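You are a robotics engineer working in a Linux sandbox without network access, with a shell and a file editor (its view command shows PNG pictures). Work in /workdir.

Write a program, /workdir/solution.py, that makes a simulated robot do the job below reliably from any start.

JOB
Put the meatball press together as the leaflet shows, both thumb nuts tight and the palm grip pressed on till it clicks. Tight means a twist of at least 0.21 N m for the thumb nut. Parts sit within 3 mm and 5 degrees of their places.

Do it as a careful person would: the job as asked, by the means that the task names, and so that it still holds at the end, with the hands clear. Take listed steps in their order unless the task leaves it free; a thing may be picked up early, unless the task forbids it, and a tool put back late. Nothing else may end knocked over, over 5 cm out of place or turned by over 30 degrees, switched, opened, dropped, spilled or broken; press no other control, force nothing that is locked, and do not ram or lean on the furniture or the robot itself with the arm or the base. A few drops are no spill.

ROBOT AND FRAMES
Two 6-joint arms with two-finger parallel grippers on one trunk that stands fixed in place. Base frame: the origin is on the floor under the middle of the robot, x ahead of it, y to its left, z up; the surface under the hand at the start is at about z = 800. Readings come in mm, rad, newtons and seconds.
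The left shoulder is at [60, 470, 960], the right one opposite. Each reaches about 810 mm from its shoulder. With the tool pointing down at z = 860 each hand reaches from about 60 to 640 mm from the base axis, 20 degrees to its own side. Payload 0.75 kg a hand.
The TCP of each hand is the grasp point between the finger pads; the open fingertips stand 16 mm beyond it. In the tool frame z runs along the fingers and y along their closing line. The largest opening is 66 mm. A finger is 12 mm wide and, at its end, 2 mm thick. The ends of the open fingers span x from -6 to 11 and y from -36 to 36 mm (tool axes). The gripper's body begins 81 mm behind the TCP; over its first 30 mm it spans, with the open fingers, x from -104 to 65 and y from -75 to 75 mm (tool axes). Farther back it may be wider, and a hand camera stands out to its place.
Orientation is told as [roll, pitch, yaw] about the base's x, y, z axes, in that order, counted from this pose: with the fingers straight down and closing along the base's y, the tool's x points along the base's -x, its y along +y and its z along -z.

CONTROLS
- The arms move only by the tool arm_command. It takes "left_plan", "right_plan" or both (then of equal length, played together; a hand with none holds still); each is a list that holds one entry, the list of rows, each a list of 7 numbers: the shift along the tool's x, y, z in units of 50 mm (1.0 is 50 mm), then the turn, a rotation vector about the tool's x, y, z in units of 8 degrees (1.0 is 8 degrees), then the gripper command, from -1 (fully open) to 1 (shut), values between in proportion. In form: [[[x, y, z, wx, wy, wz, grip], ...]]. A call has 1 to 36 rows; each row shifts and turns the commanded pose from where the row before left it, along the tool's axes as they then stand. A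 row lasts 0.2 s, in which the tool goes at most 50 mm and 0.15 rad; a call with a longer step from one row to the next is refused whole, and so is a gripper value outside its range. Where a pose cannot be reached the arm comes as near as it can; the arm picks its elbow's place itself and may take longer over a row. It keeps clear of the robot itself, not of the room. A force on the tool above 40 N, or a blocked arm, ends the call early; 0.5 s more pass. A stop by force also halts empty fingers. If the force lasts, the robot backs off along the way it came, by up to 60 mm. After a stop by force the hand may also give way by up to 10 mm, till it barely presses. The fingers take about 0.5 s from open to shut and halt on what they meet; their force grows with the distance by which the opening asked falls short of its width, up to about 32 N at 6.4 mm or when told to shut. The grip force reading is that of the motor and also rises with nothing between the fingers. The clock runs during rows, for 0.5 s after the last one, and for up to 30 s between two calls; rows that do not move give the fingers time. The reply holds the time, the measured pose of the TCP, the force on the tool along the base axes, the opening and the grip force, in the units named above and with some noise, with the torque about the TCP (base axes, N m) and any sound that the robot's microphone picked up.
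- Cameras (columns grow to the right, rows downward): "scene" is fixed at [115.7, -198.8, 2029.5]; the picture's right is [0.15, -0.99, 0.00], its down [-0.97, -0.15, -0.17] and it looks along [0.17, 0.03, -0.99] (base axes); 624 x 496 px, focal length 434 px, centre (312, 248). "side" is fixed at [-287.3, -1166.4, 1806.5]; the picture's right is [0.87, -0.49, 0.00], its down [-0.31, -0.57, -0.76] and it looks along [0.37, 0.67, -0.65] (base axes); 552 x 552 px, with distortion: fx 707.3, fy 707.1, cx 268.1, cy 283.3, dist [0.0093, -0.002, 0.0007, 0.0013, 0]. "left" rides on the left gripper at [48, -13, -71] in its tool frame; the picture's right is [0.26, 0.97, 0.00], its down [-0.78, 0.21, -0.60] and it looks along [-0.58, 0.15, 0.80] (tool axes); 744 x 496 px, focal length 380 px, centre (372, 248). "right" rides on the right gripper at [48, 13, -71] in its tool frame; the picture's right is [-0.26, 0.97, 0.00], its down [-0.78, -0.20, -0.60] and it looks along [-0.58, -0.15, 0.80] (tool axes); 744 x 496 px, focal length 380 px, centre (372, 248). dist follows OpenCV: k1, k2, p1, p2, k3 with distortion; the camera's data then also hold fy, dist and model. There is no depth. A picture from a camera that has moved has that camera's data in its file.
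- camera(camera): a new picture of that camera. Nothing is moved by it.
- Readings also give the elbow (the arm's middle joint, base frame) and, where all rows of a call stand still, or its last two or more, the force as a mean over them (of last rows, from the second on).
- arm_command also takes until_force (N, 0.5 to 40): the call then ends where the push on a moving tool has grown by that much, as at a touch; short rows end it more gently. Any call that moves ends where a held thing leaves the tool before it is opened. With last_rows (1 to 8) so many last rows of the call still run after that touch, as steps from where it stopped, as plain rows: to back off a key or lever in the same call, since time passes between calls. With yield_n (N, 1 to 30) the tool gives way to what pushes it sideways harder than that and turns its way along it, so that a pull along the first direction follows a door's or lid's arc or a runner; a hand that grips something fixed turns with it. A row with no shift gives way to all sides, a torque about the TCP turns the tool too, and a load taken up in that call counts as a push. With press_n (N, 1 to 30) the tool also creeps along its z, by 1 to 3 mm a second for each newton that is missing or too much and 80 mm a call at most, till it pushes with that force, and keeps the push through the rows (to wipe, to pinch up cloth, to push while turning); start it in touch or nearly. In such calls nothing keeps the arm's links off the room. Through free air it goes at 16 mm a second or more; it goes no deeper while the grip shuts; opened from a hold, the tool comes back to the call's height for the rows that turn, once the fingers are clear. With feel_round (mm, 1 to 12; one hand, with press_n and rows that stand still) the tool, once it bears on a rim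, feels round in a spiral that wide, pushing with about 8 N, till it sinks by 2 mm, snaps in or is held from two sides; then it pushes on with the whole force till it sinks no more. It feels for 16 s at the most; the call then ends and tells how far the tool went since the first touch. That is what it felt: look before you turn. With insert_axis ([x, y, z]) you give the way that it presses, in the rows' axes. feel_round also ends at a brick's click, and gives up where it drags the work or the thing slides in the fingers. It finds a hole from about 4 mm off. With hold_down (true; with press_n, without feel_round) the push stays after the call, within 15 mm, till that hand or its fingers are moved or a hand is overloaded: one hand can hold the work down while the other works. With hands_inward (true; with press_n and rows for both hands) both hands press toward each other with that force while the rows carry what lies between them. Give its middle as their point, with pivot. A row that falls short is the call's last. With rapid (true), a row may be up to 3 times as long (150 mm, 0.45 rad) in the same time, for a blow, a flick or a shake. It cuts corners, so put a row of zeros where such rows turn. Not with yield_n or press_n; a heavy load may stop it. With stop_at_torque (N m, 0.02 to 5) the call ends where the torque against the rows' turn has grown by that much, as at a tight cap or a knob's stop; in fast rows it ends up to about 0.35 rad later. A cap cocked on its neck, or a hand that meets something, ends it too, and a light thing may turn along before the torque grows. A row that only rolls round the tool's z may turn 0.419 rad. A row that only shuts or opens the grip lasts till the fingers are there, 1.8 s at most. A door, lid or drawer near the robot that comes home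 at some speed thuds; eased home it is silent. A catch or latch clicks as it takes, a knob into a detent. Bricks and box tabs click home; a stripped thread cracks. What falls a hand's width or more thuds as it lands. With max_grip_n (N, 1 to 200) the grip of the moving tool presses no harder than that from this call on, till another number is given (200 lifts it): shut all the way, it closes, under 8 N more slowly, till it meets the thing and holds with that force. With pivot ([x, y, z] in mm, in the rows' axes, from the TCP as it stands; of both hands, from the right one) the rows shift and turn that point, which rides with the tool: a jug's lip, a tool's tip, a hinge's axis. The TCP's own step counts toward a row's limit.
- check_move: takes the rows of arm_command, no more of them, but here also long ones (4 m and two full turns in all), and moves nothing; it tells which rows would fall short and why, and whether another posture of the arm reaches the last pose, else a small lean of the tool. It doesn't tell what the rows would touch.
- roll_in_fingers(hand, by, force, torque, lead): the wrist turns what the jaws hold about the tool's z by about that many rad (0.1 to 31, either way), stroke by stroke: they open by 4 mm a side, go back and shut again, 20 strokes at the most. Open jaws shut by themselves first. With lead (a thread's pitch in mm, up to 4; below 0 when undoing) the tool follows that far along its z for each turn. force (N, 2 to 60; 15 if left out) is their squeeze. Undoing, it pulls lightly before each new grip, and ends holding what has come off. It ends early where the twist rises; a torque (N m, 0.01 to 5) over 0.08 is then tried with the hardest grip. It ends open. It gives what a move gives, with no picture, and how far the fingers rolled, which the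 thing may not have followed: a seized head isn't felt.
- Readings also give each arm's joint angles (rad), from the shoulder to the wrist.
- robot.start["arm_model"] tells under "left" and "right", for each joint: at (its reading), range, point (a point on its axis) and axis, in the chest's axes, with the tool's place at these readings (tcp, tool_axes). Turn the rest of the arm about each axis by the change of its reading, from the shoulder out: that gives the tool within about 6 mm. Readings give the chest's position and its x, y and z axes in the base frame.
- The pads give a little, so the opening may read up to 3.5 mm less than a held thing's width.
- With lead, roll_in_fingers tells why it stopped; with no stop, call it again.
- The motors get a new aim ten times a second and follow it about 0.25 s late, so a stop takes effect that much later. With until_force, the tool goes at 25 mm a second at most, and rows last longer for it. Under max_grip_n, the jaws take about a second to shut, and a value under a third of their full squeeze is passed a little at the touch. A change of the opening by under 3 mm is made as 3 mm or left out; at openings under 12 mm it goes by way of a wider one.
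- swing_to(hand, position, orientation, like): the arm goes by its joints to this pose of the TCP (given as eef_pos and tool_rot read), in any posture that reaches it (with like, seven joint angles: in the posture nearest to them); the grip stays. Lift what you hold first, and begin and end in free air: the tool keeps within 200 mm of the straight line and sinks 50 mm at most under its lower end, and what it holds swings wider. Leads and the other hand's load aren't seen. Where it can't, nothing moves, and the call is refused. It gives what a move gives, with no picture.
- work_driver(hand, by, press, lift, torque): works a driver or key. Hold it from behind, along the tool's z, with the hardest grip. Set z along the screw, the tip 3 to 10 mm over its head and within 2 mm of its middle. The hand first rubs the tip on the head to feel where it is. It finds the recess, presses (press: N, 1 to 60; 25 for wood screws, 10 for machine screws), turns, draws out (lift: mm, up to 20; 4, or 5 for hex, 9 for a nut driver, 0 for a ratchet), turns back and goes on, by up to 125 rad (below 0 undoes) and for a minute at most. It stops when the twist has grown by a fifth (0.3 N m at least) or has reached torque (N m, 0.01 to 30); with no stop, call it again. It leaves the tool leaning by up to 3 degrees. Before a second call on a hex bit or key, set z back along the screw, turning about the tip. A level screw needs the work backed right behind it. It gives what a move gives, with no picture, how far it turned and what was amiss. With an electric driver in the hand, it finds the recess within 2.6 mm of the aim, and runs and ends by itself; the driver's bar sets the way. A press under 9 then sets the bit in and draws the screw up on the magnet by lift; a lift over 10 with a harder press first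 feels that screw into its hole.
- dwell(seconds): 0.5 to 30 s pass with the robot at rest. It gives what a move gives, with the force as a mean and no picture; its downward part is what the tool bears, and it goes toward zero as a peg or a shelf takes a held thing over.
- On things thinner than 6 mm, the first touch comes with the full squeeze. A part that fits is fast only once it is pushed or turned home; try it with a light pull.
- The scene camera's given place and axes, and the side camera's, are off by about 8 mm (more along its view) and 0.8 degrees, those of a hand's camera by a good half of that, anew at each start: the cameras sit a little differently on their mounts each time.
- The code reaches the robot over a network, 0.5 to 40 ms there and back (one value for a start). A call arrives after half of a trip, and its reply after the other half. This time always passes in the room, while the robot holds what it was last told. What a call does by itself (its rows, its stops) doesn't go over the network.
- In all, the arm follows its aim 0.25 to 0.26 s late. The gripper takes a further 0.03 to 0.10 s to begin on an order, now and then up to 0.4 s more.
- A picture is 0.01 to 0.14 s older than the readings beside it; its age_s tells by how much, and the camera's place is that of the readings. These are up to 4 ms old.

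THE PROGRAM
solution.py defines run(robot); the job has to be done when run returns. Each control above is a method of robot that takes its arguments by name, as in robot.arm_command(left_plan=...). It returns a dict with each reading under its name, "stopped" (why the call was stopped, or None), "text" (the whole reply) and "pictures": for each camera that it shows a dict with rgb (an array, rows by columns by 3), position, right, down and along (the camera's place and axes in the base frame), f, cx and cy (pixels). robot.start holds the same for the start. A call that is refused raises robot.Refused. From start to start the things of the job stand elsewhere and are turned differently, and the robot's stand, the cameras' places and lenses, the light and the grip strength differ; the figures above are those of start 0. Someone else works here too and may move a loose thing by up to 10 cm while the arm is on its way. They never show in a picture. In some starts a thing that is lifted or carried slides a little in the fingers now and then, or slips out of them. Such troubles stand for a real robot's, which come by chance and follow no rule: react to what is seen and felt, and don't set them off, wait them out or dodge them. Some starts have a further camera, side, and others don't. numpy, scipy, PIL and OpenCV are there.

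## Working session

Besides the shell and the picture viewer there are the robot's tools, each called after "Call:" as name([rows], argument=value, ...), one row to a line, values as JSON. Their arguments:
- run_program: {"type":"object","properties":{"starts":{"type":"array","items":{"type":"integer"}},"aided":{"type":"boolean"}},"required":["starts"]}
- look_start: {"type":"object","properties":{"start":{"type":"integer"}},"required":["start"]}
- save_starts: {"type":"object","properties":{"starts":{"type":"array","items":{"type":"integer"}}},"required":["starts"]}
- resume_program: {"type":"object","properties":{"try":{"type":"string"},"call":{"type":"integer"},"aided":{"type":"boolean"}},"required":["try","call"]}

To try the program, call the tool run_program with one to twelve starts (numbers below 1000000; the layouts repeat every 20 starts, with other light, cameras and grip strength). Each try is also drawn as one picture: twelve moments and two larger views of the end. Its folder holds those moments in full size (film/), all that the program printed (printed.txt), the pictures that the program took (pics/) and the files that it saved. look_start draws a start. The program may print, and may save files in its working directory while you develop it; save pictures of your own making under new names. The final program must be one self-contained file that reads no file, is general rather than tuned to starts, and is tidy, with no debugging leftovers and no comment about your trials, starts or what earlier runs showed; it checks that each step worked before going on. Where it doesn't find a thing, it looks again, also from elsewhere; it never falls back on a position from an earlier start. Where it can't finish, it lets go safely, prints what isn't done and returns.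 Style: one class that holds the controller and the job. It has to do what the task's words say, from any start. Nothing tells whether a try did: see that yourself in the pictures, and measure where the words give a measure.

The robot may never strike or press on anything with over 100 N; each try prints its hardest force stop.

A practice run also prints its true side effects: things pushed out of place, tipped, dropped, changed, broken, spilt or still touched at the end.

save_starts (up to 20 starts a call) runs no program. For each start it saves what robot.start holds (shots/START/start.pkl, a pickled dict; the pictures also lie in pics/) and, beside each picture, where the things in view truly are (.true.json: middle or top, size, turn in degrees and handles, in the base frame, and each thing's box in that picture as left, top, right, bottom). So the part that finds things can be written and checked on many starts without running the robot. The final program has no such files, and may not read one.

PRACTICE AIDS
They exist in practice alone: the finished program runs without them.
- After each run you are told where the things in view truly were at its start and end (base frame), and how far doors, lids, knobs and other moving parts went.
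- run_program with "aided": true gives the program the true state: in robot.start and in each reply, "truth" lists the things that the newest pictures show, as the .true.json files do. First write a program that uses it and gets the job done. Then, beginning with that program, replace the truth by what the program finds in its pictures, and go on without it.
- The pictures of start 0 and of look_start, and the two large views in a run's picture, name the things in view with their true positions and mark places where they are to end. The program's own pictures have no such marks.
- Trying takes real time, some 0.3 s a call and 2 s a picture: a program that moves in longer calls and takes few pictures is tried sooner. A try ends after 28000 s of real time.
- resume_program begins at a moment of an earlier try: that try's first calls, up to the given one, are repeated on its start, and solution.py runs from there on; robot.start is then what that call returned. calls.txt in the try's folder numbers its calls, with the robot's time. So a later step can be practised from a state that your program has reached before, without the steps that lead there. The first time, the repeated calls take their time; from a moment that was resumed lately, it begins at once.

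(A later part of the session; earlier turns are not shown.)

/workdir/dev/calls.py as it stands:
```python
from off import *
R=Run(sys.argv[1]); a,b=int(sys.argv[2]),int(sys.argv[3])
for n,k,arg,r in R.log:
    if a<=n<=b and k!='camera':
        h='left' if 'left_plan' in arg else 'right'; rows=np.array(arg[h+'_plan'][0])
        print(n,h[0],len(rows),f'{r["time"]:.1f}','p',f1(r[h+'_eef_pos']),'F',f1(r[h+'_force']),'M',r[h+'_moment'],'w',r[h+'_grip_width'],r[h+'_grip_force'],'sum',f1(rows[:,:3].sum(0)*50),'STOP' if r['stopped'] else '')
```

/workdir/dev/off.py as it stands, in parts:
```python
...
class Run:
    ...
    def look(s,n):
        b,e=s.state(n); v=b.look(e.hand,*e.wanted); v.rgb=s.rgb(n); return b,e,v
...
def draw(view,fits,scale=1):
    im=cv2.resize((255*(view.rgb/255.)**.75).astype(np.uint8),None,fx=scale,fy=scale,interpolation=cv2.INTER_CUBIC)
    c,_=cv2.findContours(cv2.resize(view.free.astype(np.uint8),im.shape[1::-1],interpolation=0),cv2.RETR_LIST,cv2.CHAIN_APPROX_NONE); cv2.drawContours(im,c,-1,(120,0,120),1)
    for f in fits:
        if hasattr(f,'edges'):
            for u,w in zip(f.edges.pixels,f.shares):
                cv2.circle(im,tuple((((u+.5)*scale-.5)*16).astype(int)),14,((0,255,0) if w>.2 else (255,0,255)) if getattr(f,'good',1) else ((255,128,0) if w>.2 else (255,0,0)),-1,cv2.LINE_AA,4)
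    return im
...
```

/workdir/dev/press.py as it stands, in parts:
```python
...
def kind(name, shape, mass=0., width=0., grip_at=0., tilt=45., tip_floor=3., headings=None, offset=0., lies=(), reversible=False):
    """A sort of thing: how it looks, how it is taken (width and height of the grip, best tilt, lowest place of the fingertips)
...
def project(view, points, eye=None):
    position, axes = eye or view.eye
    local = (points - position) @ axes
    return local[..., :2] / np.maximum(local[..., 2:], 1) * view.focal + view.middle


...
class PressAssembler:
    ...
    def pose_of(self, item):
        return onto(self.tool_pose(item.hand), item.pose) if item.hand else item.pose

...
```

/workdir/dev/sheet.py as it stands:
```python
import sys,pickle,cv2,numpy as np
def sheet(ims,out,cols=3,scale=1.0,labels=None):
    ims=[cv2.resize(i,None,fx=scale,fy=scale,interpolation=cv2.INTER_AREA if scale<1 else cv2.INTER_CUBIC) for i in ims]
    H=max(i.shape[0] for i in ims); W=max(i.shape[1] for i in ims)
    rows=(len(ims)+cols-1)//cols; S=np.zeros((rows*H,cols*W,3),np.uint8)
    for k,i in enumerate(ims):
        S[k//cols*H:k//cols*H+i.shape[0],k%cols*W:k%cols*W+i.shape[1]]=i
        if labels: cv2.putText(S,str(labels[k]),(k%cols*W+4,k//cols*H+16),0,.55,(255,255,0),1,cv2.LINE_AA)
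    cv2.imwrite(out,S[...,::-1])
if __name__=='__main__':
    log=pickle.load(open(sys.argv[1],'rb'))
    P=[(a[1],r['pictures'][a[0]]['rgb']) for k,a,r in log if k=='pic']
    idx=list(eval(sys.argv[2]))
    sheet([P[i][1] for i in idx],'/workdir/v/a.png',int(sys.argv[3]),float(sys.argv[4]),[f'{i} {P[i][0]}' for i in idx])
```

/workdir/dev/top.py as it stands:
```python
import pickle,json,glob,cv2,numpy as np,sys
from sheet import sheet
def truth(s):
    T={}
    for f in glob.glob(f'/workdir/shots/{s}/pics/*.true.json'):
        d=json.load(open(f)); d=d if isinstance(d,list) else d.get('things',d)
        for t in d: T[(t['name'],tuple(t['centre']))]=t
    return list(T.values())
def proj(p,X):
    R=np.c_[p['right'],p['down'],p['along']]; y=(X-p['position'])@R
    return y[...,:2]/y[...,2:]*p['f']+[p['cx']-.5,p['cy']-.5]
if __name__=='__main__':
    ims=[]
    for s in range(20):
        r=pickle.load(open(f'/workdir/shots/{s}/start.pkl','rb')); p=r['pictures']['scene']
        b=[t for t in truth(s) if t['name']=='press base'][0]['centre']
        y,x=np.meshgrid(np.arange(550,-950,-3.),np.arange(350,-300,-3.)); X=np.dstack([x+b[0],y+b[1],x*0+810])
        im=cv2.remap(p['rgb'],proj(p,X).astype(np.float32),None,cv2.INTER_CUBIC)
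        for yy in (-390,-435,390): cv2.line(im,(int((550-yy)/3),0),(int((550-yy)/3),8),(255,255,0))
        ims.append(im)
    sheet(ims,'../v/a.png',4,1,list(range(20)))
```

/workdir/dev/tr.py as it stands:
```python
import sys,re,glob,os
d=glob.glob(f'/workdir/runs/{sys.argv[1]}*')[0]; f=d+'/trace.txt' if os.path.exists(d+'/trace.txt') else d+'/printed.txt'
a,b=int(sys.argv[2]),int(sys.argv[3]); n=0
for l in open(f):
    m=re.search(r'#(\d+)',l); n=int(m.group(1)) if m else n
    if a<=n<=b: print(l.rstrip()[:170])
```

Call:
run_program(starts=[10,11,12,13,14,15], aided=true)

```text
start 10: the program ran to its end; ended at 1330 s after 671 calls; force stops 0; side effects: none; picture: runs/031_start10/film.png
truly, at the start (base frame, mm): catch cup middle [498.0, 358.0, 827.0], turned -90.0 degrees; cradle plate middle [510.0, 217.0, 824.0], turned -90.0 degrees; brass die middle [498.0, -127.0, 822.0], turned -135.0 degrees; seal ring middle [498.0, -223.0, 819.0], turned -90.0 degrees; press barrel middle [430.0, -345.0, 838.0], turned -84.0 degrees; press plunger middle [398.0, -138.0, 863.0], turned -90.0 degrees; bridge bar middle [434.0, 217.0, 822.0], turned -90.0 degrees; short spacer middle [369.0, 112.0, 835.0], turned -175.0 degrees; long spacer middle [406.0, 358.0, 848.0], turned -120.0 degrees; short spacer middle [359.0, 155.0, 835.0], turned 180.0 degrees; long spacer middle [357.0, 196.0, 848.0], turned 159.0 degrees; thumb nut middle [369.0, -198.0, 816.0], turned 100.0 degrees; thumb nut middle [564.0, -227.0, 810.0], turned -94.0 degrees; palm grip middle [368.0, -298.0, 825.0], turned -176.0 degrees; press base middle [448.0, 12.0, 902.0], turned -90.0 degrees; draining board middle [448.0, 12.0, 812.0], turned -90.0 degrees
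truly, at the end (base frame, mm): catch cup middle [448.0, 10.0, 847.0], turned -170.0 degrees; cradle plate middle [448.0, 11.0, 888.0], turned -90.0 degrees; brass die middle [185.0, -36.0, 68.0], turned 37.0 degrees; seal ring middle [498.0, -223.0, 819.0], turned -90.0 degrees; press barrel middle [430.0, -345.0, 838.0], turned -84.0 degrees; press plunger middle [398.0, -138.0, 863.0], turned -90.0 degrees; bridge bar middle [434.0, 217.0, 822.0], turned -90.0 degrees; short spacer middle [448.0, 74.0, 855.0], turned 162.0 degrees; long spacer middle [406.0, 358.0, 848.0], turned -120.0 degrees; short spacer middle [448.0, -51.0, 855.0], turned 131.0 degrees; long spacer middle [357.0, 196.0, 848.0], turned 159.0 degrees; thumb nut middle [369.0, -198.0, 816.0], turned 100.0 degrees; thumb nut middle [564.0, -228.0, 810.0], turned -96.0 degrees; palm grip middle [368.0, -298.0, 825.0], turned -176.0 degrees; meatball press leaflet middle [448.0, -608.0, 933.0], turned -88.0 degrees
DROP #299 brass die row 27/33 from 136 w0.0
Trouble: injected
Trouble: not found: brass die
FOUND brass die 0.19 at(126.5,333.9,5.2) e(389.5,381.9,746.2) t148/105
Trouble: the brass die is not in the fingers
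FOUND brass die 0.36 at(-42,-194.8,23.2) e(221,-146.8,764.2) t90/105
Trouble: the brass die is not where it was
FOUND brass die 0.17 at(124.6,-293.2,6.3) e(387.6,-245.2,747.3) t148/105
Trouble: the brass die is not where it was
FOUND brass die 0.21 at(124.2,268,6.6) e(387.2,316,747.6) t147/105
Trouble: the brass die is not where it was
Trouble: not found: brass die
Trouble: not found: brass die
Giving up: a step went wrong 8 times
Not done: fitting the brass die, fitting the seal ring, fitting the barrel, fitting the plunger, fitting the long spacer
end #671 real 2001

start 11: the program ran to its end; ended at 2394 s after 1418 calls; force stops 0; side effects: none; picture: runs/031_start11/film.png
truly, at the start (base frame, mm): catch cup middle [448.0, 358.0, 827.0], turned -90.0 degrees; cradle plate middle [460.0, 217.0, 824.0], turned -90.0 degrees; brass die middle [375.0, -220.0, 822.0], turned 56.0 degrees; seal ring middle [448.0, -223.0, 819.0], turned -90.0 degrees; press barrel middle [450.0, -349.0, 838.0], turned -150.0 degrees; press plunger middle [390.0, -153.0, 863.0], turned 0.0 degrees; bridge bar middle [384.0, 217.0, 822.0], turned -90.0 degrees; short spacer middle [280.0, 140.0, 826.0], turned -97.0 degrees; long spacer middle [374.0, 330.0, 848.0], turned -23.0 degrees; short spacer middle [315.0, 193.0, 835.0], turned -176.0 degrees; long spacer middle [309.0, 331.0, 848.0], turned -113.0 degrees; thumb nut middle [518.0, -40.0, 807.0], turned -153.0 degrees; thumb nut middle [315.0, -267.0, 816.0], turned 3.0 degrees; palm grip middle [348.0, -336.0, 825.0], turned -90.0 degrees; press base middle [398.0, 12.0, 902.0], turned -90.0 degrees; draining board middle [398.0, 12.0, 812.0], turned -90.0 degrees
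truly, at the end (base frame, mm): catch cup middle [397.0, 11.0, 847.0], turned -32.0 degrees; cradle plate middle [398.0, 11.0, 888.0], turned -90.0 degrees; brass die middle [398.0, 13.0, 902.0], turned 64.0 degrees; seal ring middle [398.0, 13.0, 906.0], turned -179.0 degrees; press barrel middle [398.0, 14.0, 938.0], turned -65.0 degrees; press plunger middle [398.0, 12.0, 970.0], turned 15.0 degrees; bridge bar middle [399.0, 11.0, 973.0], turned -90.0 degrees; short spacer middle [398.0, -49.0, 855.0], turned 150.0 degrees; long spacer middle [398.0, -50.0, 928.0], turned 57.0 degrees; short spacer middle [398.0, 75.0, 855.0], turned -160.0 degrees; long spacer middle [398.0, 73.0, 928.0], turned 98.0 degrees; thumb nut middle [518.0, -40.0, 807.0], turned -153.0 degrees; thumb nut middle [398.0, -50.0, 993.0], turned -125.0 degrees; palm grip middle [348.0, -336.0, 825.0], turned -90.0 degrees; meatball press leaflet middle [392.0, -623.0, 933.0], turned -91.0 degrees
DROP #65 catch cup row 5/48 from 141 w0.0
Trouble: injected
FOUND catch cup 0.49 at(46.6,339.8,17.3) e(1.6,-0.2,-0.7) t0/0
Trouble: the catch cup does not go on
DROP #466 brass die row 10/51 from 86 w0.0
Trouble: injected
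FOUND brass die 0.54 at(-17.9,-250.5,14.2) e(0.1,-0.5,1.2) t0/0
DROP #646 plunger row 25/38 from 287 w0.0
Trouble: injected
FOUND plunger 0.74 at(-0.3,-191.6,13.9) e(-0.3,0.4,0.9) t99/99
DROP #733 long spacer row 14/18 from 198 w0.0
Trouble: injected
FOUND long spacer 0.52 at(11.8,95.8,39.6) e(-0.2,-0.2,0.6) t0/0
DROP #959 thumb nut row 9/30 from 113 w0.0
Trouble: injected
FOUND thumb nut 0.53 at(-44.1,-291.8,7.8) e(0.9,0.2,0.8) t179/180
Trouble: there is no way to grip the thumb nut
FOUND thumb nut 0.33 at(120.2,-51.9,-2.1) e(0.2,0.1,-0.1) t1/0
Trouble: the thumb nut cannot be fitted as it lies in the fingers
FOUND thumb nut 0.45 at(-29,-158.8,7.6) e(0,0.2,0.6) t0/0
Trouble: there is no way to grip the thumb nut
FOUND thumb nut 0.30 at(121.8,-52.4,-1.9) e(1.8,-0.4,0.1) t2/0
Trouble: there is no way to grip the thumb nut
FOUND thumb nut 0.37 at(120.1,-52.1,3) e(0.1,-0.1,5) t178/0
Trouble: there is no way to grip the thumb nut
FOUND thumb nut 0.28 at(117.4,-305.5,2.7) e(-2.6,-253.5,4.7) t144/0
Trouble: the thumb nut is not where it was
FOUND thumb nut 0.19 at(119.4,303.9,4) e(-0.6,355.9,6) t152/0
Trouble: the thumb nut is not where it was
FOUND thumb nut 0.22 at(118.7,-351.5,3) e(-1.3,-299.5,5) t147/0
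Trouble: the thumb nut is not in the fingers
FOUND thumb nut 0.27 at(120.6,325.6,1.2) e(0.6,377.6,3.2) t146/0
Trouble: the thumb nut is not in the fingers
FOUND thumb nut 0.25 at(117.9,-332.9,2.5) e(-2.1,-280.9,4.5) t145/0
Trouble: the thumb nut is not where it was
Giving up: a step went wrong 8 times
Not done: fitting the thumb nut, fitting the palm grip, tightening the thumb nuts
end #1418 real 3100

start 12: the program ran to its end; ended at 1410 s after 675 calls; force stops 0; side effects: none; picture: runs/031_start12/film.png
truly, at the start (base frame, mm): catch cup middle [398.0, 308.0, 827.0], turned -90.0 degrees; cradle plate middle [410.0, 167.0, 824.0], turned -90.0 degrees; brass die middle [414.0, -175.0, 822.0], turned -124.0 degrees; seal ring middle [398.0, -273.0, 819.0], turned -90.0 degrees; press barrel middle [424.0, -344.0, 838.0], turned 57.0 degrees; press plunger middle [279.0, -269.0, 863.0], turned -14.0 degrees; bridge bar middle [334.0, 167.0, 822.0], turned -90.0 degrees; short spacer middle [276.0, 97.0, 835.0], turned -90.0 degrees; long spacer middle [266.0, -64.0, 848.0], turned -99.0 degrees; short spacer middle [275.0, 311.0, 835.0], turned 113.0 degrees; long spacer middle [326.0, 335.0, 848.0], turned 133.0 degrees; thumb nut middle [353.0, -181.0, 816.0], turned -90.0 degrees; thumb nut middle [260.0, -332.0, 816.0], turned 60.0 degrees; palm grip middle [330.0, -381.0, 825.0], turned 149.0 degrees; press base middle [348.0, -38.0, 902.0], turned -90.0 degrees; draining board middle [348.0, -38.0, 812.0], turned -90.0 degrees
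truly, at the end (base frame, mm): catch cup middle [347.0, -39.0, 847.0], turned -164.0 degrees; cradle plate middle [410.0, 167.0, 824.0], turned -90.0 degrees; brass die middle [414.0, -175.0, 822.0], turned -124.0 degrees; seal ring middle [398.0, -273.0, 819.0], turned -90.0 degrees; press barrel middle [424.0, -344.0, 838.0], turned 57.0 degrees; press plunger middle [279.0, -269.0, 863.0], turned -14.0 degrees; bridge bar middle [332.0, 162.0, 822.0], turned -90.0 degrees; short spacer middle [352.0, -47.0, 860.0], turned 127.0 degrees; long spacer middle [266.0, -64.0, 848.0], turned -99.0 degrees; short spacer middle [348.0, 25.0, 855.0], turned 64.0 degrees; long spacer middle [326.0, 335.0, 848.0], turned 133.0 degrees; thumb nut middle [353.0, -181.0, 816.0], turned -90.0 degrees; thumb nut middle [260.0, -332.0, 816.0], turned 60.0 degrees; palm grip middle [330.0, -381.0, 825.0], turned 149.0 degrees; meatball press leaflet middle [348.0, -657.0, 933.0], turned -89.0 degrees; zip bag of flour middle [543.0, -380.0, 828.0], turned -76.0 degrees
truly, parts that move: light key slides from 0 (shut) to 1 (open) mm: -0 at the start, -0 to -0 on the way, -0 at the end; tare key slides from 0 (shut) to 1 (open) mm: -0 at the start, -0 to -0 on the way, -0 at the end
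DROP #64 catch cup row 3/55 from 94 w0.0
Trouble: injected
FOUND catch cup 0.45 at(68.8,337.1,18.4) e(-0.2,1.1,0.4) t0/0
Trouble: the catch cup is not where it was
FOUND catch cup 0.49 at(19.3,335.3,17.9) e(0.3,0.3,-0.1) t0/0
Trouble: the short spacer sticks above its seat
Trouble: the left arm was stopped: stopped in row 5 (left hand): the held thing left the tool; the commanded pose is now
FOUND short spacer 0.29 at(135.5,-61.5,-0.4) e(145.5,-132.5,-203.4) t90/33
Trouble: the short spacer is not where it was
FOUND short spacer 0.28 at(-67.5,-400,2.4) e(-71.5,-391,-48.6) t91/150
Trouble: there is no way to grip the short spacer
Trouble: not found: short spacer
Trouble: not found: short spacer
FOUND short spacer 0.28 at(135.3,-78.3,-0.7) e(131.3,-69.3,-51.7) t90/150
Trouble: the short spacer is not in the fingers
FOUND short spacer 0.33 at(260.3,-12.6,-0.2) e(256.3,-3.6,-51.2) t91/150
Trouble: there is no way to grip the short spacer
FOUND short spacer 0.27 at(132.3,-328.8,1.2) e(128.3,-319.8,-49.8) t90/150
Trouble: there is no way to grip the short spacer
FOUND short spacer 0.20 at(-38.6,190.7,15.8) e(-38.6,127.7,-30.2) t90/0
Trouble: the short spacer is not in the fingers
Giving up: a step went wrong 8 times
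Not done: fitting the short spacer, fitting the cradle plate, fitting the brass die, fitting the seal ring, fitting the 
end #675 real 2013

start 13: the program ran to its end; ended at 864 s after 405 calls; force stops 0; side effects: none; picture: runs/031_start13/film.png
truly, at the start (base frame, mm): catch cup middle [498.0, 308.0, 827.0], turned -90.0 degrees; cradle plate middle [510.0, 167.0, 824.0], turned -90.0 degrees; brass die middle [474.0, -206.0, 822.0], turned 90.0 degrees; seal ring middle [498.0, -273.0, 819.0], turned -90.0 degrees; press barrel middle [485.0, -382.0, 838.0], turned 92.0 degrees; press plunger middle [398.0, -188.0, 863.0], turned -90.0 degrees; bridge bar middle [434.0, 167.0, 822.0], turned -90.0 degrees; short spacer middle [532.0, -30.0, 835.0], turned -137.0 degrees; long spacer middle [539.0, -81.0, 848.0], turned -73.0 degrees; short spacer middle [375.0, 152.0, 835.0], turned -126.0 degrees; long spacer middle [427.0, 294.0, 848.0], turned -67.0 degrees; thumb nut middle [398.0, -258.0, 816.0], turned -90.0 degrees; thumb nut middle [420.0, -354.0, 816.0], turned -6.0 degrees; palm grip middle [364.0, -411.0, 825.0], turned -110.0 degrees; press base middle [448.0, -38.0, 902.0], turned -90.0 degrees; draining board middle [448.0, -38.0, 812.0], turned -90.0 degrees
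truly, at the end (base frame, mm): catch cup middle [-1377.0, -2584.0, 27.0], turned -152.0 degrees; cradle plate middle [510.0, 167.0, 824.0], turned -90.0 degrees; brass die middle [474.0, -206.0, 822.0], turned 90.0 degrees; seal ring middle [498.0, -273.0, 819.0], turned -90.0 degrees; press barrel middle [485.0, -382.0, 838.0], turned 92.0 degrees; press plunger middle [398.0, -188.0, 863.0], turned -90.0 degrees; bridge bar middle [434.0, 167.0, 822.0], turned -90.0 degrees; short spacer middle [532.0, -30.0, 835.0], turned -137.0 degrees; long spacer middle [539.0, -81.0, 848.0], turned -73.0 degrees; short spacer middle [375.0, 152.0, 835.0], turned -126.0 degrees; long spacer middle [427.0, 294.0, 848.0], turned -67.0 degrees; thumb nut middle [398.0, -258.0, 816.0], turned -90.0 degrees; thumb nut middle [420.0, -354.0, 816.0], turned -6.0 degrees; palm grip middle [364.0, -411.0, 825.0], turned -110.0 degrees; meatball press leaflet middle [490.0, -665.0, 933.0], turned -91.0 degrees
DROP #67 catch cup row 58/69 from 146 w0.0
Trouble: injected
FOUND catch cup 0.38 at(-124,137,19.4) e(1701,2683,801.4) t87/90
Trouble: the catch cup is not where it was
FOUND catch cup 0.19 at(88.8,-417.6,18.7) e(1913.8,2128.4,800.7) t85/90
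Trouble: there is no way to grip the catch cup
Trouble: not found: catch cup
FOUND catch cup 0.17 at(-123.1,254.9,13.6) e(1701.9,2800.9,795.6) t91/90
Trouble: the catch cup is not where it was
FOUND catch cup 0.18 at(30.5,-426.3,22.6) e(1855.5,2119.7,804.6) t86/90
Trouble: there is no way to grip the catch cup
FOUND catch cup 0.18 at(-123,206.3,13) e(1702,2752.3,795) t91/90
Trouble: the catch cup is not where it was
Trouble: not found: catch cup
Giving up: a step went wrong 8 times
Not done: fitting the catch cup, fitting the short spacer, fitting the short spacer, fitting the cradle plate, fitting t
end #405 real 1107

start 14: the program ran to its end; ended at 1401 s after 795 calls; force stops 0; side effects: press barrel on the floor; picture: runs/031_start14/film.png
truly, at the start (base frame, mm): catch cup middle [462.0, 356.0, 827.0], turned -69.0 degrees; cradle plate middle [490.0, 217.0, 824.0], turned -90.0 degrees; brass die middle [497.0, -127.0, 822.0], turned -43.0 degrees; seal ring middle [478.0, -223.0, 819.0], turned -90.0 degrees; press barrel middle [454.0, -311.0, 838.0], turned 78.0 degrees; press plunger middle [390.0, -280.0, 863.0], turned -175.0 degrees; bridge bar middle [414.0, 217.0, 822.0], turned -90.0 degrees; short spacer middle [355.0, 220.0, 835.0], turned -64.0 degrees; long spacer middle [561.0, 340.0, 839.0], turned -94.0 degrees; short spacer middle [400.0, 333.0, 835.0], turned 121.0 degrees; long spacer middle [362.0, 384.0, 848.0], turned -148.0 degrees; thumb nut middle [337.0, -257.0, 816.0], turned 148.0 degrees; thumb nut middle [337.0, -114.0, 816.0], turned -156.0 degrees; palm grip middle [353.0, -198.0, 825.0], turned 27.0 degrees; press base middle [428.0, 12.0, 902.0], turned -90.0 degrees; draining board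 middle [428.0, 12.0, 812.0], turned -90.0 degrees
truly, at the end (base frame, mm): catch cup middle [427.0, 12.0, 847.0], turned 41.0 degrees; cradle plate middle [428.0, 13.0, 888.0], turned -89.0 degrees; brass die middle [427.0, 13.0, 902.0], turned -114.0 degrees; seal ring middle [427.0, 12.0, 906.0], turned -105.0 degrees; press barrel middle [-40.0, -1595.0, 24.0], turned -83.0 degrees; press plunger middle [390.0, -280.0, 863.0], turned -175.0 degrees; bridge bar middle [414.0, 217.0, 822.0], turned -90.0 degrees; short spacer middle [429.0, 74.0, 855.0], turned 131.0 degrees; long spacer middle [561.0, 340.0, 839.0], turned -94.0 degrees; short spacer middle [428.0, -50.0, 855.0], turned 42.0 degrees; long spacer middle [362.0, 384.0, 848.0], turned -148.0 degrees; thumb nut middle [337.0, -257.0, 816.0], turned 148.0 degrees; thumb nut middle [337.0, -114.0, 816.0], turned -156.0 degrees; palm grip middle [353.0, -198.0, 825.0], turned 27.0 degrees; meatball press leaflet middle [482.0, -617.0, 933.0], turned -87.0 degrees
DROP #214 cradle plate row 4/18 from 146 w0.0
Trouble: injected
FOUND cradle plate 0.80 at(64.6,183.1,15.4) e(-0.4,1.1,0.4) t0/0
DROP #447 barrel row 50/57 from 178 w0.0
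Trouble: injected
FOUND barrel 0.34 at(-133.7,-90.2,15.2) e(334.3,1516.8,800.2) t90/90
Trouble: the barrel is not where it was
FOUND barrel 0.19 at(80.3,-426.1,14.9) e(548.3,1180.9,799.9) t84/90
Trouble: there is no way to grip the barrel
Trouble: not found: barrel
FOUND barrel 0.18 at(-134,-221,19.3) e(334,1386,804.3) t89/90
Trouble: the barrel is not in the fingers
Trouble: not found: barrel
Trouble: not found: barrel
Trouble: not found: barrel
Giving up: a step went wrong 8 times
Not done: fitting the barrel, fitting the plunger, fitting the long spacer, fitting the long spacer, fitting the bridge 
end #795 real 1907

start 15: the program ran to its end; ended at 1422 s after 808 calls; force stops 0; side effects: none; picture: runs/031_start15/film.png
truly, at the start (base frame, mm): catch cup middle [448.0, 308.0, 827.0], turned -90.0 degrees; cradle plate middle [460.0, 167.0, 824.0], turned -90.0 degrees; brass die middle [448.0, -188.0, 822.0], turned -90.0 degrees; seal ring middle [448.0, -273.0, 819.0], turned -90.0 degrees; press barrel middle [355.0, -267.0, 838.0], turned -94.0 degrees; press plunger middle [376.0, -163.0, 863.0], turned 58.0 degrees; bridge bar middle [384.0, 167.0, 822.0], turned -90.0 degrees; short spacer middle [323.0, 277.0, 835.0], turned -100.0 degrees; long spacer middle [483.0, 32.0, 848.0], turned 176.0 degrees; short spacer middle [312.0, 93.0, 835.0], turned 47.0 degrees; long spacer middle [368.0, 277.0, 848.0], turned 64.0 degrees; thumb nut middle [367.0, -390.0, 816.0], turned 8.0 degrees; thumb nut middle [309.0, -73.0, 816.0], turned 20.0 degrees; palm grip middle [335.0, -334.0, 825.0], turned 93.0 degrees; press base middle [398.0, -38.0, 902.0], turned -90.0 degrees; draining board middle [398.0, -38.0, 812.0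], turned -90.0 degrees
truly, at the end (base frame, mm): catch cup middle [399.0, -39.0, 847.0], turned 0.0 degrees; cradle plate middle [398.0, -39.0, 888.0], turned -90.0 degrees; brass die middle [397.0, -38.0, 902.0], turned 140.0 degrees; seal ring middle [396.0, -37.0, 906.0], turned -33.0 degrees; press barrel middle [567.0, -81.0, 824.0], turned 75.0 degrees; press plunger middle [376.0, -163.0, 863.0], turned 58.0 degrees; bridge bar middle [384.0, 167.0, 822.0], turned -90.0 degrees; short spacer middle [398.0, -99.0, 855.0], turned 162.0 degrees; long spacer middle [483.0, 32.0, 848.0], turned 176.0 degrees; short spacer middle [397.0, 24.0, 855.0], turned 31.0 degrees; long spacer middle [368.0, 277.0, 848.0], turned 64.0 degrees; thumb nut middle [367.0, -390.0, 816.0], turned 8.0 degrees; thumb nut middle [309.0, -73.0, 816.0], turned 20.0 degrees; palm grip middle [335.0, -334.0, 825.0], turned 93.0 degrees; meatball press leaflet middle [412.0, -662.0, 933.0], turned -89.0 degrees
Trouble: the catch cup is not where it was
FOUND catch cup 0.44 at(19.2,344.3,18.4) e(0.2,-0.7,0.4) t0/0
DROP #436 barrel row 45/51 from 159 w0.0
Trouble: injected
FOUND barrel 0.20 at(-12.1,-430,21.3) e(-181.1,-387,6.3) t83/90
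Trouble: there is no way to grip the barrel
Trouble: not found: barrel
Trouble: not found: barrel
Trouble: not found: barrel
Trouble: not found: barrel
Trouble: not found: barrel
Trouble: not found: barrel
Giving up: a step went wrong 8 times
Not done: fitting the barrel, fitting the plunger, fitting the long spacer, fitting the long spacer, fitting the bridge 
end #808 real 1899
```

```bash
cd /workdir/dev; export OPENBLAS_NUM_THREADS=1; grep -n -B22 -A8 "sticks above" ../runs/031_start12/trace.txt | cut -d- -f2- | cut -c1-140; echo; grep -B32 "does not go on" ../runs/031_start11/trace.txt | cut -c1-130 | tail -22; grep -B4 "#361 STOP" ../runs/029_start8/*.txt | cut -c1-150
```

```text
  #124 l B69/86/s2 52/37/s3 at(-0.9,-0.5,38.4) e(0.1,-0.5,0.4) t0/0
  #124 release at 20.4 F(0,-2.3,4.7) w53.0
  #129 r B56/150/s1 59/53/s4 at(-0.9,1.2,38.4) e(0.1,1.2,0.4) t0/0
  #131 l B64/119/s1 55/60/s11 at(-0.8,0.1,38.5) e(0.2,0.1,0.5) t0/0
== short spacer left (-150,55,0) y62 cost 4.3 #131 t224 real 402
  #135 l B55/72/s1 40/23/s1 at(-72.5,134.8,26.3) e(-0.5,-0.2,0.3) t0/0
  #140 l B67/33/s2 72/46/s3 at(-72.7,134.8,25.9) e(-0.7,-0.2,-0.1) t0/0
  #145 l B89/38/s2 32/14/s3! at(-74.4,136.3,68.8) e(-2.4,0.3,19.8) t1/2
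  #150 r B49/144/s3 61/22/s1 at(-0.7,61.1,230.6) e(-0.7,0.1,20.6) t1/2
  #152 l B- 44/19/s2 at(-0.6,61.2,229.3) e(-0.6,0.2,19.3) t2/2
  #159 r B49/145/s4 65/23/s0 at(-0.3,61.8,217.7) e(-0.3,0.8,18.7) t0/1
  #161 l B- 49/22/s1 at(-0.3,61.7,217.2) e(-0.3,0.7,19.2) t1/1
  #163 wiggle 0 to 179: 179.6 F(0.3,-2.1,3.7) w17.5
  #165 r B50/144/s2 65/23/s0 at(0,61.9,205.4) e(0,0.9,19.4) t0/0
  #167 l B- 46/20/s6 at(-0.2,62.1,206.3) e(-0.2,1.1,20.3) t0/0
  #170 wiggle 0 to 160: 161.3 F(1.1,-0.7,4.1) w17.5
  #172 r B52/143/s1 62/21/s0 at(-0.4,62,187.1) e(-0.4,1,20.1) t0/1
  #174 l B- 46/20/s2 at(-0.6,61.9,187.7) e(-0.6,0.9,20.7) t1/1
  #176 wiggle 1.2 to 26: 38.0 F(-0.5,-1.2,8.3) w17.5
  #177 wiggle 2.5 to 26: 38.0 F(-2.9,6.3,11.1) w17.5
  #179 r B54/134/s0 39/11/s2 at(0.2,61.8,63.8) e(0.2,0.8,17.8) t1/0
  #181 l B61/32/s3 37/16/s2 at(0.5,61.5,63.6) e(0.5,0.5,17.6) t0/0
67:Trouble: the short spacer sticks above its seat
  #184 STOPPED stopped in row 5 (left hand): the held thing left the tool; the commanded pose is now the measured one
Trouble: the left arm was stopped: stopped in row 5 (left hand): the held thing left the tool; the commanded pose is now the measured one
  #188 l B44/156/s1
  #191 l B46/151/s4
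  #194 l B46/159/s2
  missing ['short spacer'] real 581
  #197 l B51/182/s1
  #200 l B49/121/s2

  #126 r B55/126/s2 2/2/s0! at(1,-0.6,49) e(15,0.4,0) t0/4
  #128 l B51/41/s2 22/21/s2! at(1,-0.8,49.5) e(15,1.2,-0.5) t0/4 thumb nut:4/2/s0!
  #138 wiggle 0 to 18: 26.9 F(-1.7,2.2,8.7) w49.0
  #139 wiggle 2 to 18: 27.1 F(-1.4,6.5,2) w49.0
  #140 wiggle 3.5 to 16: 25.7 F(0.5,3.6,4.6) w48.8
  #143 r B54/122/s1 3/2/s0! at(5.4,-1.8,50.5) e(15.4,0.2,-0.5) t1/7
  #145 l B50/40/s1 2/2/s0! at(5.5,-1.8,50.6) e(15.5,1.2,-1.4) t1/7 thumb nut:3/2/s0!
  #151 r B56/129/s1 3/2/s2! at(-0.3,0.3,48.3) e(14.7,0.3,-0.7) t0/8
  #153 l B50/41/s3 18/18/s13! at(-0.2,0.5,47.9) e(14.8,0.5,-1.1) t0/8 thumb nut:4/3/s0!
  #159 wiggle 0 to 18: 25.6 F(-1.8,3.4,10) w48.8
  #160 wiggle 2 to 18: 25.3 F(-2.2,7.8,3.8) w48.8
  #161 wiggle 3.5 to 16: 24.0 F(-0.4,8.9,6.2) w48.8
  #164 r B57/126/s0 7/5/s3! at(8.1,-0.1,46) e(16.1,0.9,-2) t1/14
  #166 l B53/41/s1 4/4/s1! at(8.4,-0.3,46.6) e(15.4,0.7,-1.4) t1/14 thumb nut:4/2/s0!
  #176 r B56/128/s1 2/2/s2! at(-0.3,-0.5,48.2) e(15.7,0.5,-1.8) t1/14
  #178 l B51/42/s3 4/4/s1! at(-0.2,-0.6,48.1) e(15.8,0.4,-1.9) t0/14 thumb nut:3/2/s0!
  #188 wiggle 0 to 18: 25.3 F(-0.9,-0.3,7) w48.8
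  #189 wiggle 2 to 18: 25.1 F(-0.4,3.2,2.7) w48.8
  #190 wiggle 3.5 to 16: 24.2 F(0.2,5.6,5.9) w48.8
  #193 r B56/127/s0 8/5/s2! at(6.1,0.2,47.9) e(15.1,1.2,-2.1) t1/14
  #195 l B48/37/s3 4/4/s1! at(6.6,-0.1,48.6) e(15.6,0.9,-1.4) t1/14 thumb nut:5/3/s0!
Trouble: the catch cup does not go on
../runs/029_start8/printed.txt-== bridge bar left (270,30,0) y0 cost 3.5 #350 t640 real 948
../runs/029_start8/printed.txt-  #353 l B91/68/s4 74/78/s1 at(-14.1,206.2,13.6) e(-0.1,1.2,0.6) t0/0
../runs/029_start8/printed.txt-  #356 l B78/49/s1 62/86/s5 at(-14.1,205.9,13.6) e(-0.1,0.9,0.6) t0/0
../runs/029_start8/printed.txt-  #360 l B97/26/s1 47/44/s0 at(-13.3,204.2,59.1) e(-0.3,0.2,1.1) t0/0
../runs/029_start8/printed.txt:  #361 STOPPED stopped in row 10 (left hand): the held thing left the tool; the commanded pose is now the measured one
```

```bash
cd /workdir/dev; export OPENBLAS_NUM_THREADS=1; python3 tr.py 031_start11 84 118; cat > two.py <<'E'
from off import *
ims=[];lab=[]
for spec in sys.argv[2:]:
    run,ns=spec.split(':'); R=Run(run); crop=int(sys.argv[1])
    for n in eval(ns):
        b,e,v=R.look(n); w=e.wanted[0]; k=400/crop; im=draw(v,[w.fit,b.base.fit],k); P,Q=b.pose_of(w); c=project(v,P+Q[:,2]*w.kind.height/2)*k
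        ims.append(cv2.getRectSubPix(im,(400,400),tuple(map(float,c)))); lab.append(n)
sheet(ims,'/workdir/v/a.png',min(len(ims),3),1,lab)
E
python3 two.py 330 '031_start12:[140,145,150]' '031_start11:[94,99,107]' 2>&1 | tail -3; ls ../runs/031_start11/look_{9,10}?.pkl
```

```text
  #88 l B- 39/39/s4 at(45,332.6,62.4) e(1,-7.4,0.4) t1/0
  #94 r B47/109/s10 1/1/s0! at(-1,1.3,54.5) e(14,1.3,2.5) t1/4
  #96 l B51/44/s5 22/21/s5! at(-1.2,1,52.5) e(13.8,1,0.5) t1/3 thumb nut:19/11/s16!
  #104 r B53/123/s8 3/2/s0! at(0,0.6,48.3) e(14,1.6,0.3) t0/3
  #106 l B51/42/s3 23/22/s3! at(-0.2,0.3,48.5) e(13.8,1.3,0.5) t0/3 thumb nut:7/4/s5!
  #108 wiggle 0 to 18: 28.0 F(-0.6,1.6,6.5) w49.0
  #109 wiggle 2 to 18: 27.6 F(0.7,2.5,1.2) w49.0
  #110 wiggle 3.5 to 16: 26.9 F(-1,4.2,4.9) w49.0
  #113 r B55/127/s2 2/1/s1! at(0.3,-5.9,51.7) e(14.3,0.1,-0.3) t1/4
  #115 l B45/37/s5 24/23/s2! at(0.7,-5.4,51.9) e(14.7,0.6,-0.1) t1/4 thumb nut:1/1/s0!
    d,extra=_U(open(path,'rb')).load(); b=cls.__new__(cls); b.__dict__.update(d); b.robot=robot; b.mishaps=b.Trouble,getattr(robot,'Refused',b.Trouble); return b,Record(**extra)
               ~~~~^^^^^^^^^^^
FileNotFoundError: [Errno 2] No such file or directory: '/workdir/runs/031_start11/look_99.pkl'
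../runs/031_start11/look_104.pkl
../runs/031_start11/look_106.pkl
../runs/031_start11/look_94.pkl
../runs/031_start11/look_96.pkl
```

```bash
cd /workdir/dev; export OPENBLAS_NUM_THREADS=1; python3 tr.py 031_start11 74 90; python3 calls.py 031_start11 83 92 | cut -c1-120; python3 two.py 330 '031_start12:[140,145,150]' '031_start11:[88,94,96]' 2>&1 | tail -6
```

```text
  #75 l B79/38/s3 long spacer:2/1/s0!
  FOUND catch cup 0.49 at(46.6,339.8,17.3) e(1.6,-0.2,-0.7) t0/0
  missing [] real 297
== catch cup left (-80,50,0) y0 cost 4.4 #75 t137 real 298
  #78 l B29/45/s9 58/77/s9 at(43.2,339.4,17) e(-1.8,-0.6,-1) t0/0 long spacer:24/8/s10!
  #82 l B28/46/s7 29/39/s8 at(44.3,332.3,17.6) e(-0.7,-7.7,-0.4) t1/0 long spacer:16/4/s1!
  #88 l B- 39/39/s4 at(45,332.6,62.4) e(1,-7.4,0.4) t1/0
  #140 l B67/33/s2 72/46/s3 at(-72.7,134.8,25.9) e(-0.7,-0.2,-0.1) t0/0
  #145 l B89/38/s2 32/14/s3! at(-74.4,136.3,68.8) e(-2.4,0.3,19.8) t1/2
  #150 r B49/144/s3 61/22/s1 at(-0.7,61.1,230.6) e(-0.7,0.1,20.6) t1/2
  #88 l B- 39/39/s4 at(45,332.6,62.4) e(1,-7.4,0.4) t1/0
  #94 r B47/109/s10 1/1/s0! at(-1,1.3,54.5) e(14,1.3,2.5) t1/4
  #96 l B51/44/s5 22/21/s5! at(-1.2,1,52.5) e(13.8,1,0.5) t1/3 thumb nut:19/11/s16!Traceback (most recent call last):
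  File "/workdir/dev/calls.py", line 5, in <module>
    h='left' if 'left_plan' in arg else 'right'; rows=np.array(arg[h+'_plan'][0])
                                                               ~~~^^^^^^^^^^^
KeyError: 'right_plan'
```

View /workdir/v/a.png

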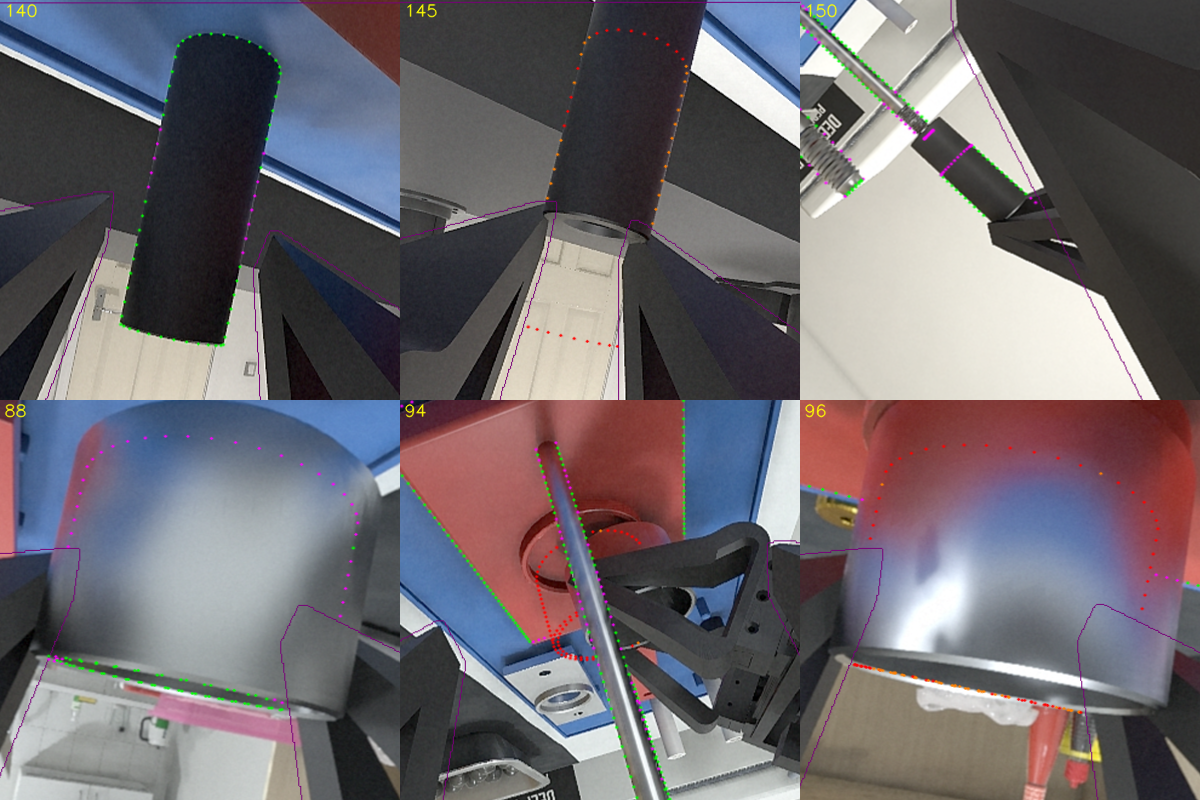

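```bash
cd /workdir/dev; export OPENBLAS_NUM_THREADS=1; sed -i "s/if a<=n<=b and k!='camera':/if a<=n<=b and k=='arm_command':/" calls.py; python3 calls.py 031_start11 76 87 | cut -c1-120; python3 off.py 031_start11 '[78,82]'
```

```text
76 l 15 146.9 p (428.3,383.3,865.6) F (2,0.7,2.7) M [-0.1, 0.14, -0.17] w 66.1 0.0 sum (-3.1,49.3,92.8) 
80 l 8 151.4 p (430,344.8,831.1) F (0.5,0.7,2.9) M [-0.11, 0.12, -0.16] w 66.1 0.0 sum (-1.7,-0.7,51.9) 
84 l 2 154.6 p (430.9,337.1,831.7) F (6.7,0.8,-5) M [-0.11, 0.07, -0.23] w 66.1 0.1 sum (-12.3,2.5,0.4) 
85 l 4 156.1 p (431.5,337.5,831.7) F (3.3,0,0.1) M [-0.04, -0.03, 0.1] w 50.4 33.1 sum (0,0,0) 
86 l 7 158.1 p (432.5,337.8,873.7) F (0.6,0.3,-7.5) M [0.06, -0.12, 0.18] w 50.4 33.5 sum (-35.2,3.1,-31.7) 
  #78 l B29/45/s9 58/77/s9 at(43.2,339.4,17) e(-1.8,-0.6,-1) t0/0 long spacer:24/8/s10!
  #82 l B28/46/s7 29/39/s8 at(44.3,332.3,17.6) e(-0.7,-7.7,-0.4) t1/0 long spacer:16/4/s1!
```

View /workdir/v/a.png

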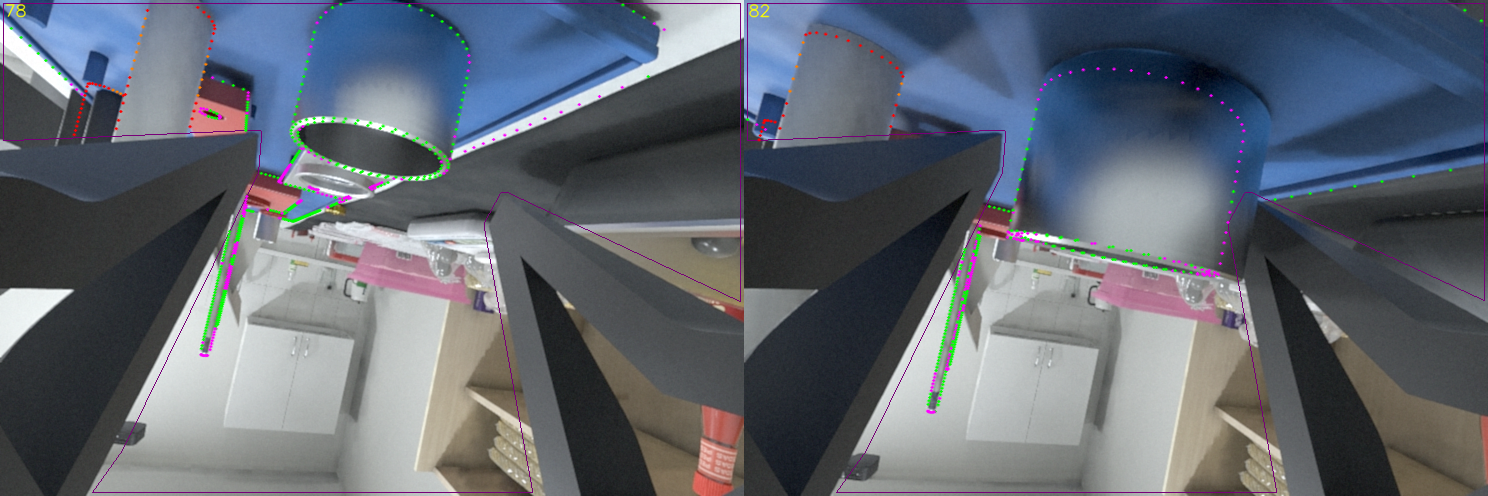

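```bash
cd /workdir/dev; export OPENBLAS_NUM_THREADS=1; cat t_plan.py | head -40; ls ../shots | tr '\n' ' '; grep -E "^==|thumb nut" ../runs/031_start11/trace.txt | grep -v "^  #" | head -32 | cut -c1-100
```

```text
from devbot import *
from top import truth
for s in eval(sys.argv[1]):
    r=Record(start=pickle.load(open(f'/workdir/shots/{s}/start.pkl','rb'))); b=PressAssembler(r); from_truth(b,truth(s)); out=[]; t0=time.time()
    for seats in SEATS:
        seats=list(seats)
        while seats:
            parts=[t for t in b.things if t.kind is seats[0].kind and not t.fitted]
            g=b.choose_grip(parts,seats)
            if np.isinf(g.cost): out.append(f'{seats[0].kind.name[:5]} FAIL'); g.part=parts[0]; g.seat=seats[0]
            else: out.append(f'{seats[0].kind.name[:5]} {g.hand[0]}{g.style[0]:.0f}/{g.style[1]:.0f}{"T" if g.style[2] else ""} {g.cost:.0f}')
            g.part.position,g.part.axes=b.seat_pose(g.seat); g.part.fitted=True; seats=[x for x in seats if x is not g.seat]
    print(s,b.base.position[:2],' | '.join(out),f'{time.time()-t0:.0f}s',flush=True)
0 1 10 11 12 13 14 15 16 17 18 19 2 3 4 5 6 7 8 9   found thumb nut 0.44 at(-83.4,-280.6,8.1) e(-0.4,-1.6,1.1) t0/0
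  found thumb nut 0.28 at(121.2,-54,0.6) e(1.2,-2,2.6) t2/0
== catch cup left (-110,40,0) y0 cost 3.5 #47 t66 real 238
== catch cup left (-80,50,0) y0 cost 4.4 #75 t137 real 298
== catch cup left (-50,30,0) y0 cost 5.2 #207 t347 real 604
== short spacer left (-140,55,0) y62 cost 4.3 #268 t418 real 692
== short spacer right (100,55,0) y-62 cost 4.4 #328 t500 real 790
== cradle plate left (0,40,0) y0 cost 4.2 #393 t584 real 889
== brass die right (140,40,0) y0 cost 3.1 #448 t659 real 990
== brass die right (-30,50,0) y0 cost 4.1 #476 t706 real 1056
== seal ring right (80,20,0) y0 cost 4.2 #521 t774 real 1132
== barrel right (-80,45,0) y0 cost 3.1 #579 t847 real 1212
== plunger right (120,50,0) y0 cost 2.9 #628 t910 real 1299
== plunger right (0,80,0) y0 cost 29.8 #656 t965 real 1371
== long spacer left (-120,55,0) y62 cost 4.1 #716 t1048 real 1504
== long spacer left (70,50,0) y62 cost 4.3 #743 t1096 real 1609
== long spacer left (-90,60,0) y-62 cost 6.3 #808 t1204 real 1718
== bridge bar left (-90,35,0) y0 cost 4.0 #859 t1277 real 1832
== thumb nut right (150,35,0) y-62 cost 5.3 #942 t1372 real 1962
  DROP #959 thumb nut row 9/30 from 113 w0.0
  FOUND thumb nut 0.53 at(-44.1,-291.8,7.8) e(0.9,0.2,0.8) t179/180
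Trouble: there is no way to grip the thumb nut
  FOUND thumb nut 0.33 at(120.2,-51.9,-2.1) e(0.2,0.1,-0.1) t1/0
== thumb nut right (-150,120,180) y62 cost 36.3 #979 t1445 real 2039
Trouble: the thumb nut cannot be fitted as it lies in the fingers
  FOUND thumb nut 0.45 at(-29,-158.8,7.6) e(0,0.2,0.6) t0/0
== thumb nut right (70,25,0) y-62 cost 5.8 #1013 t1520 real 2117
Trouble: there is no way to grip the thumb nut
  missing ['thumb nut'] real 2222
  FOUND thumb nut 0.30 at(121.8,-52.4,-1.9) e(1.8,-0.4,0.1) t2/0
Trouble: there is no way to grip the thumb nut
  FOUND thumb nut 0.37 at(120.1,-52.1,3) e(0.1,-0.1,5) t178/0
```

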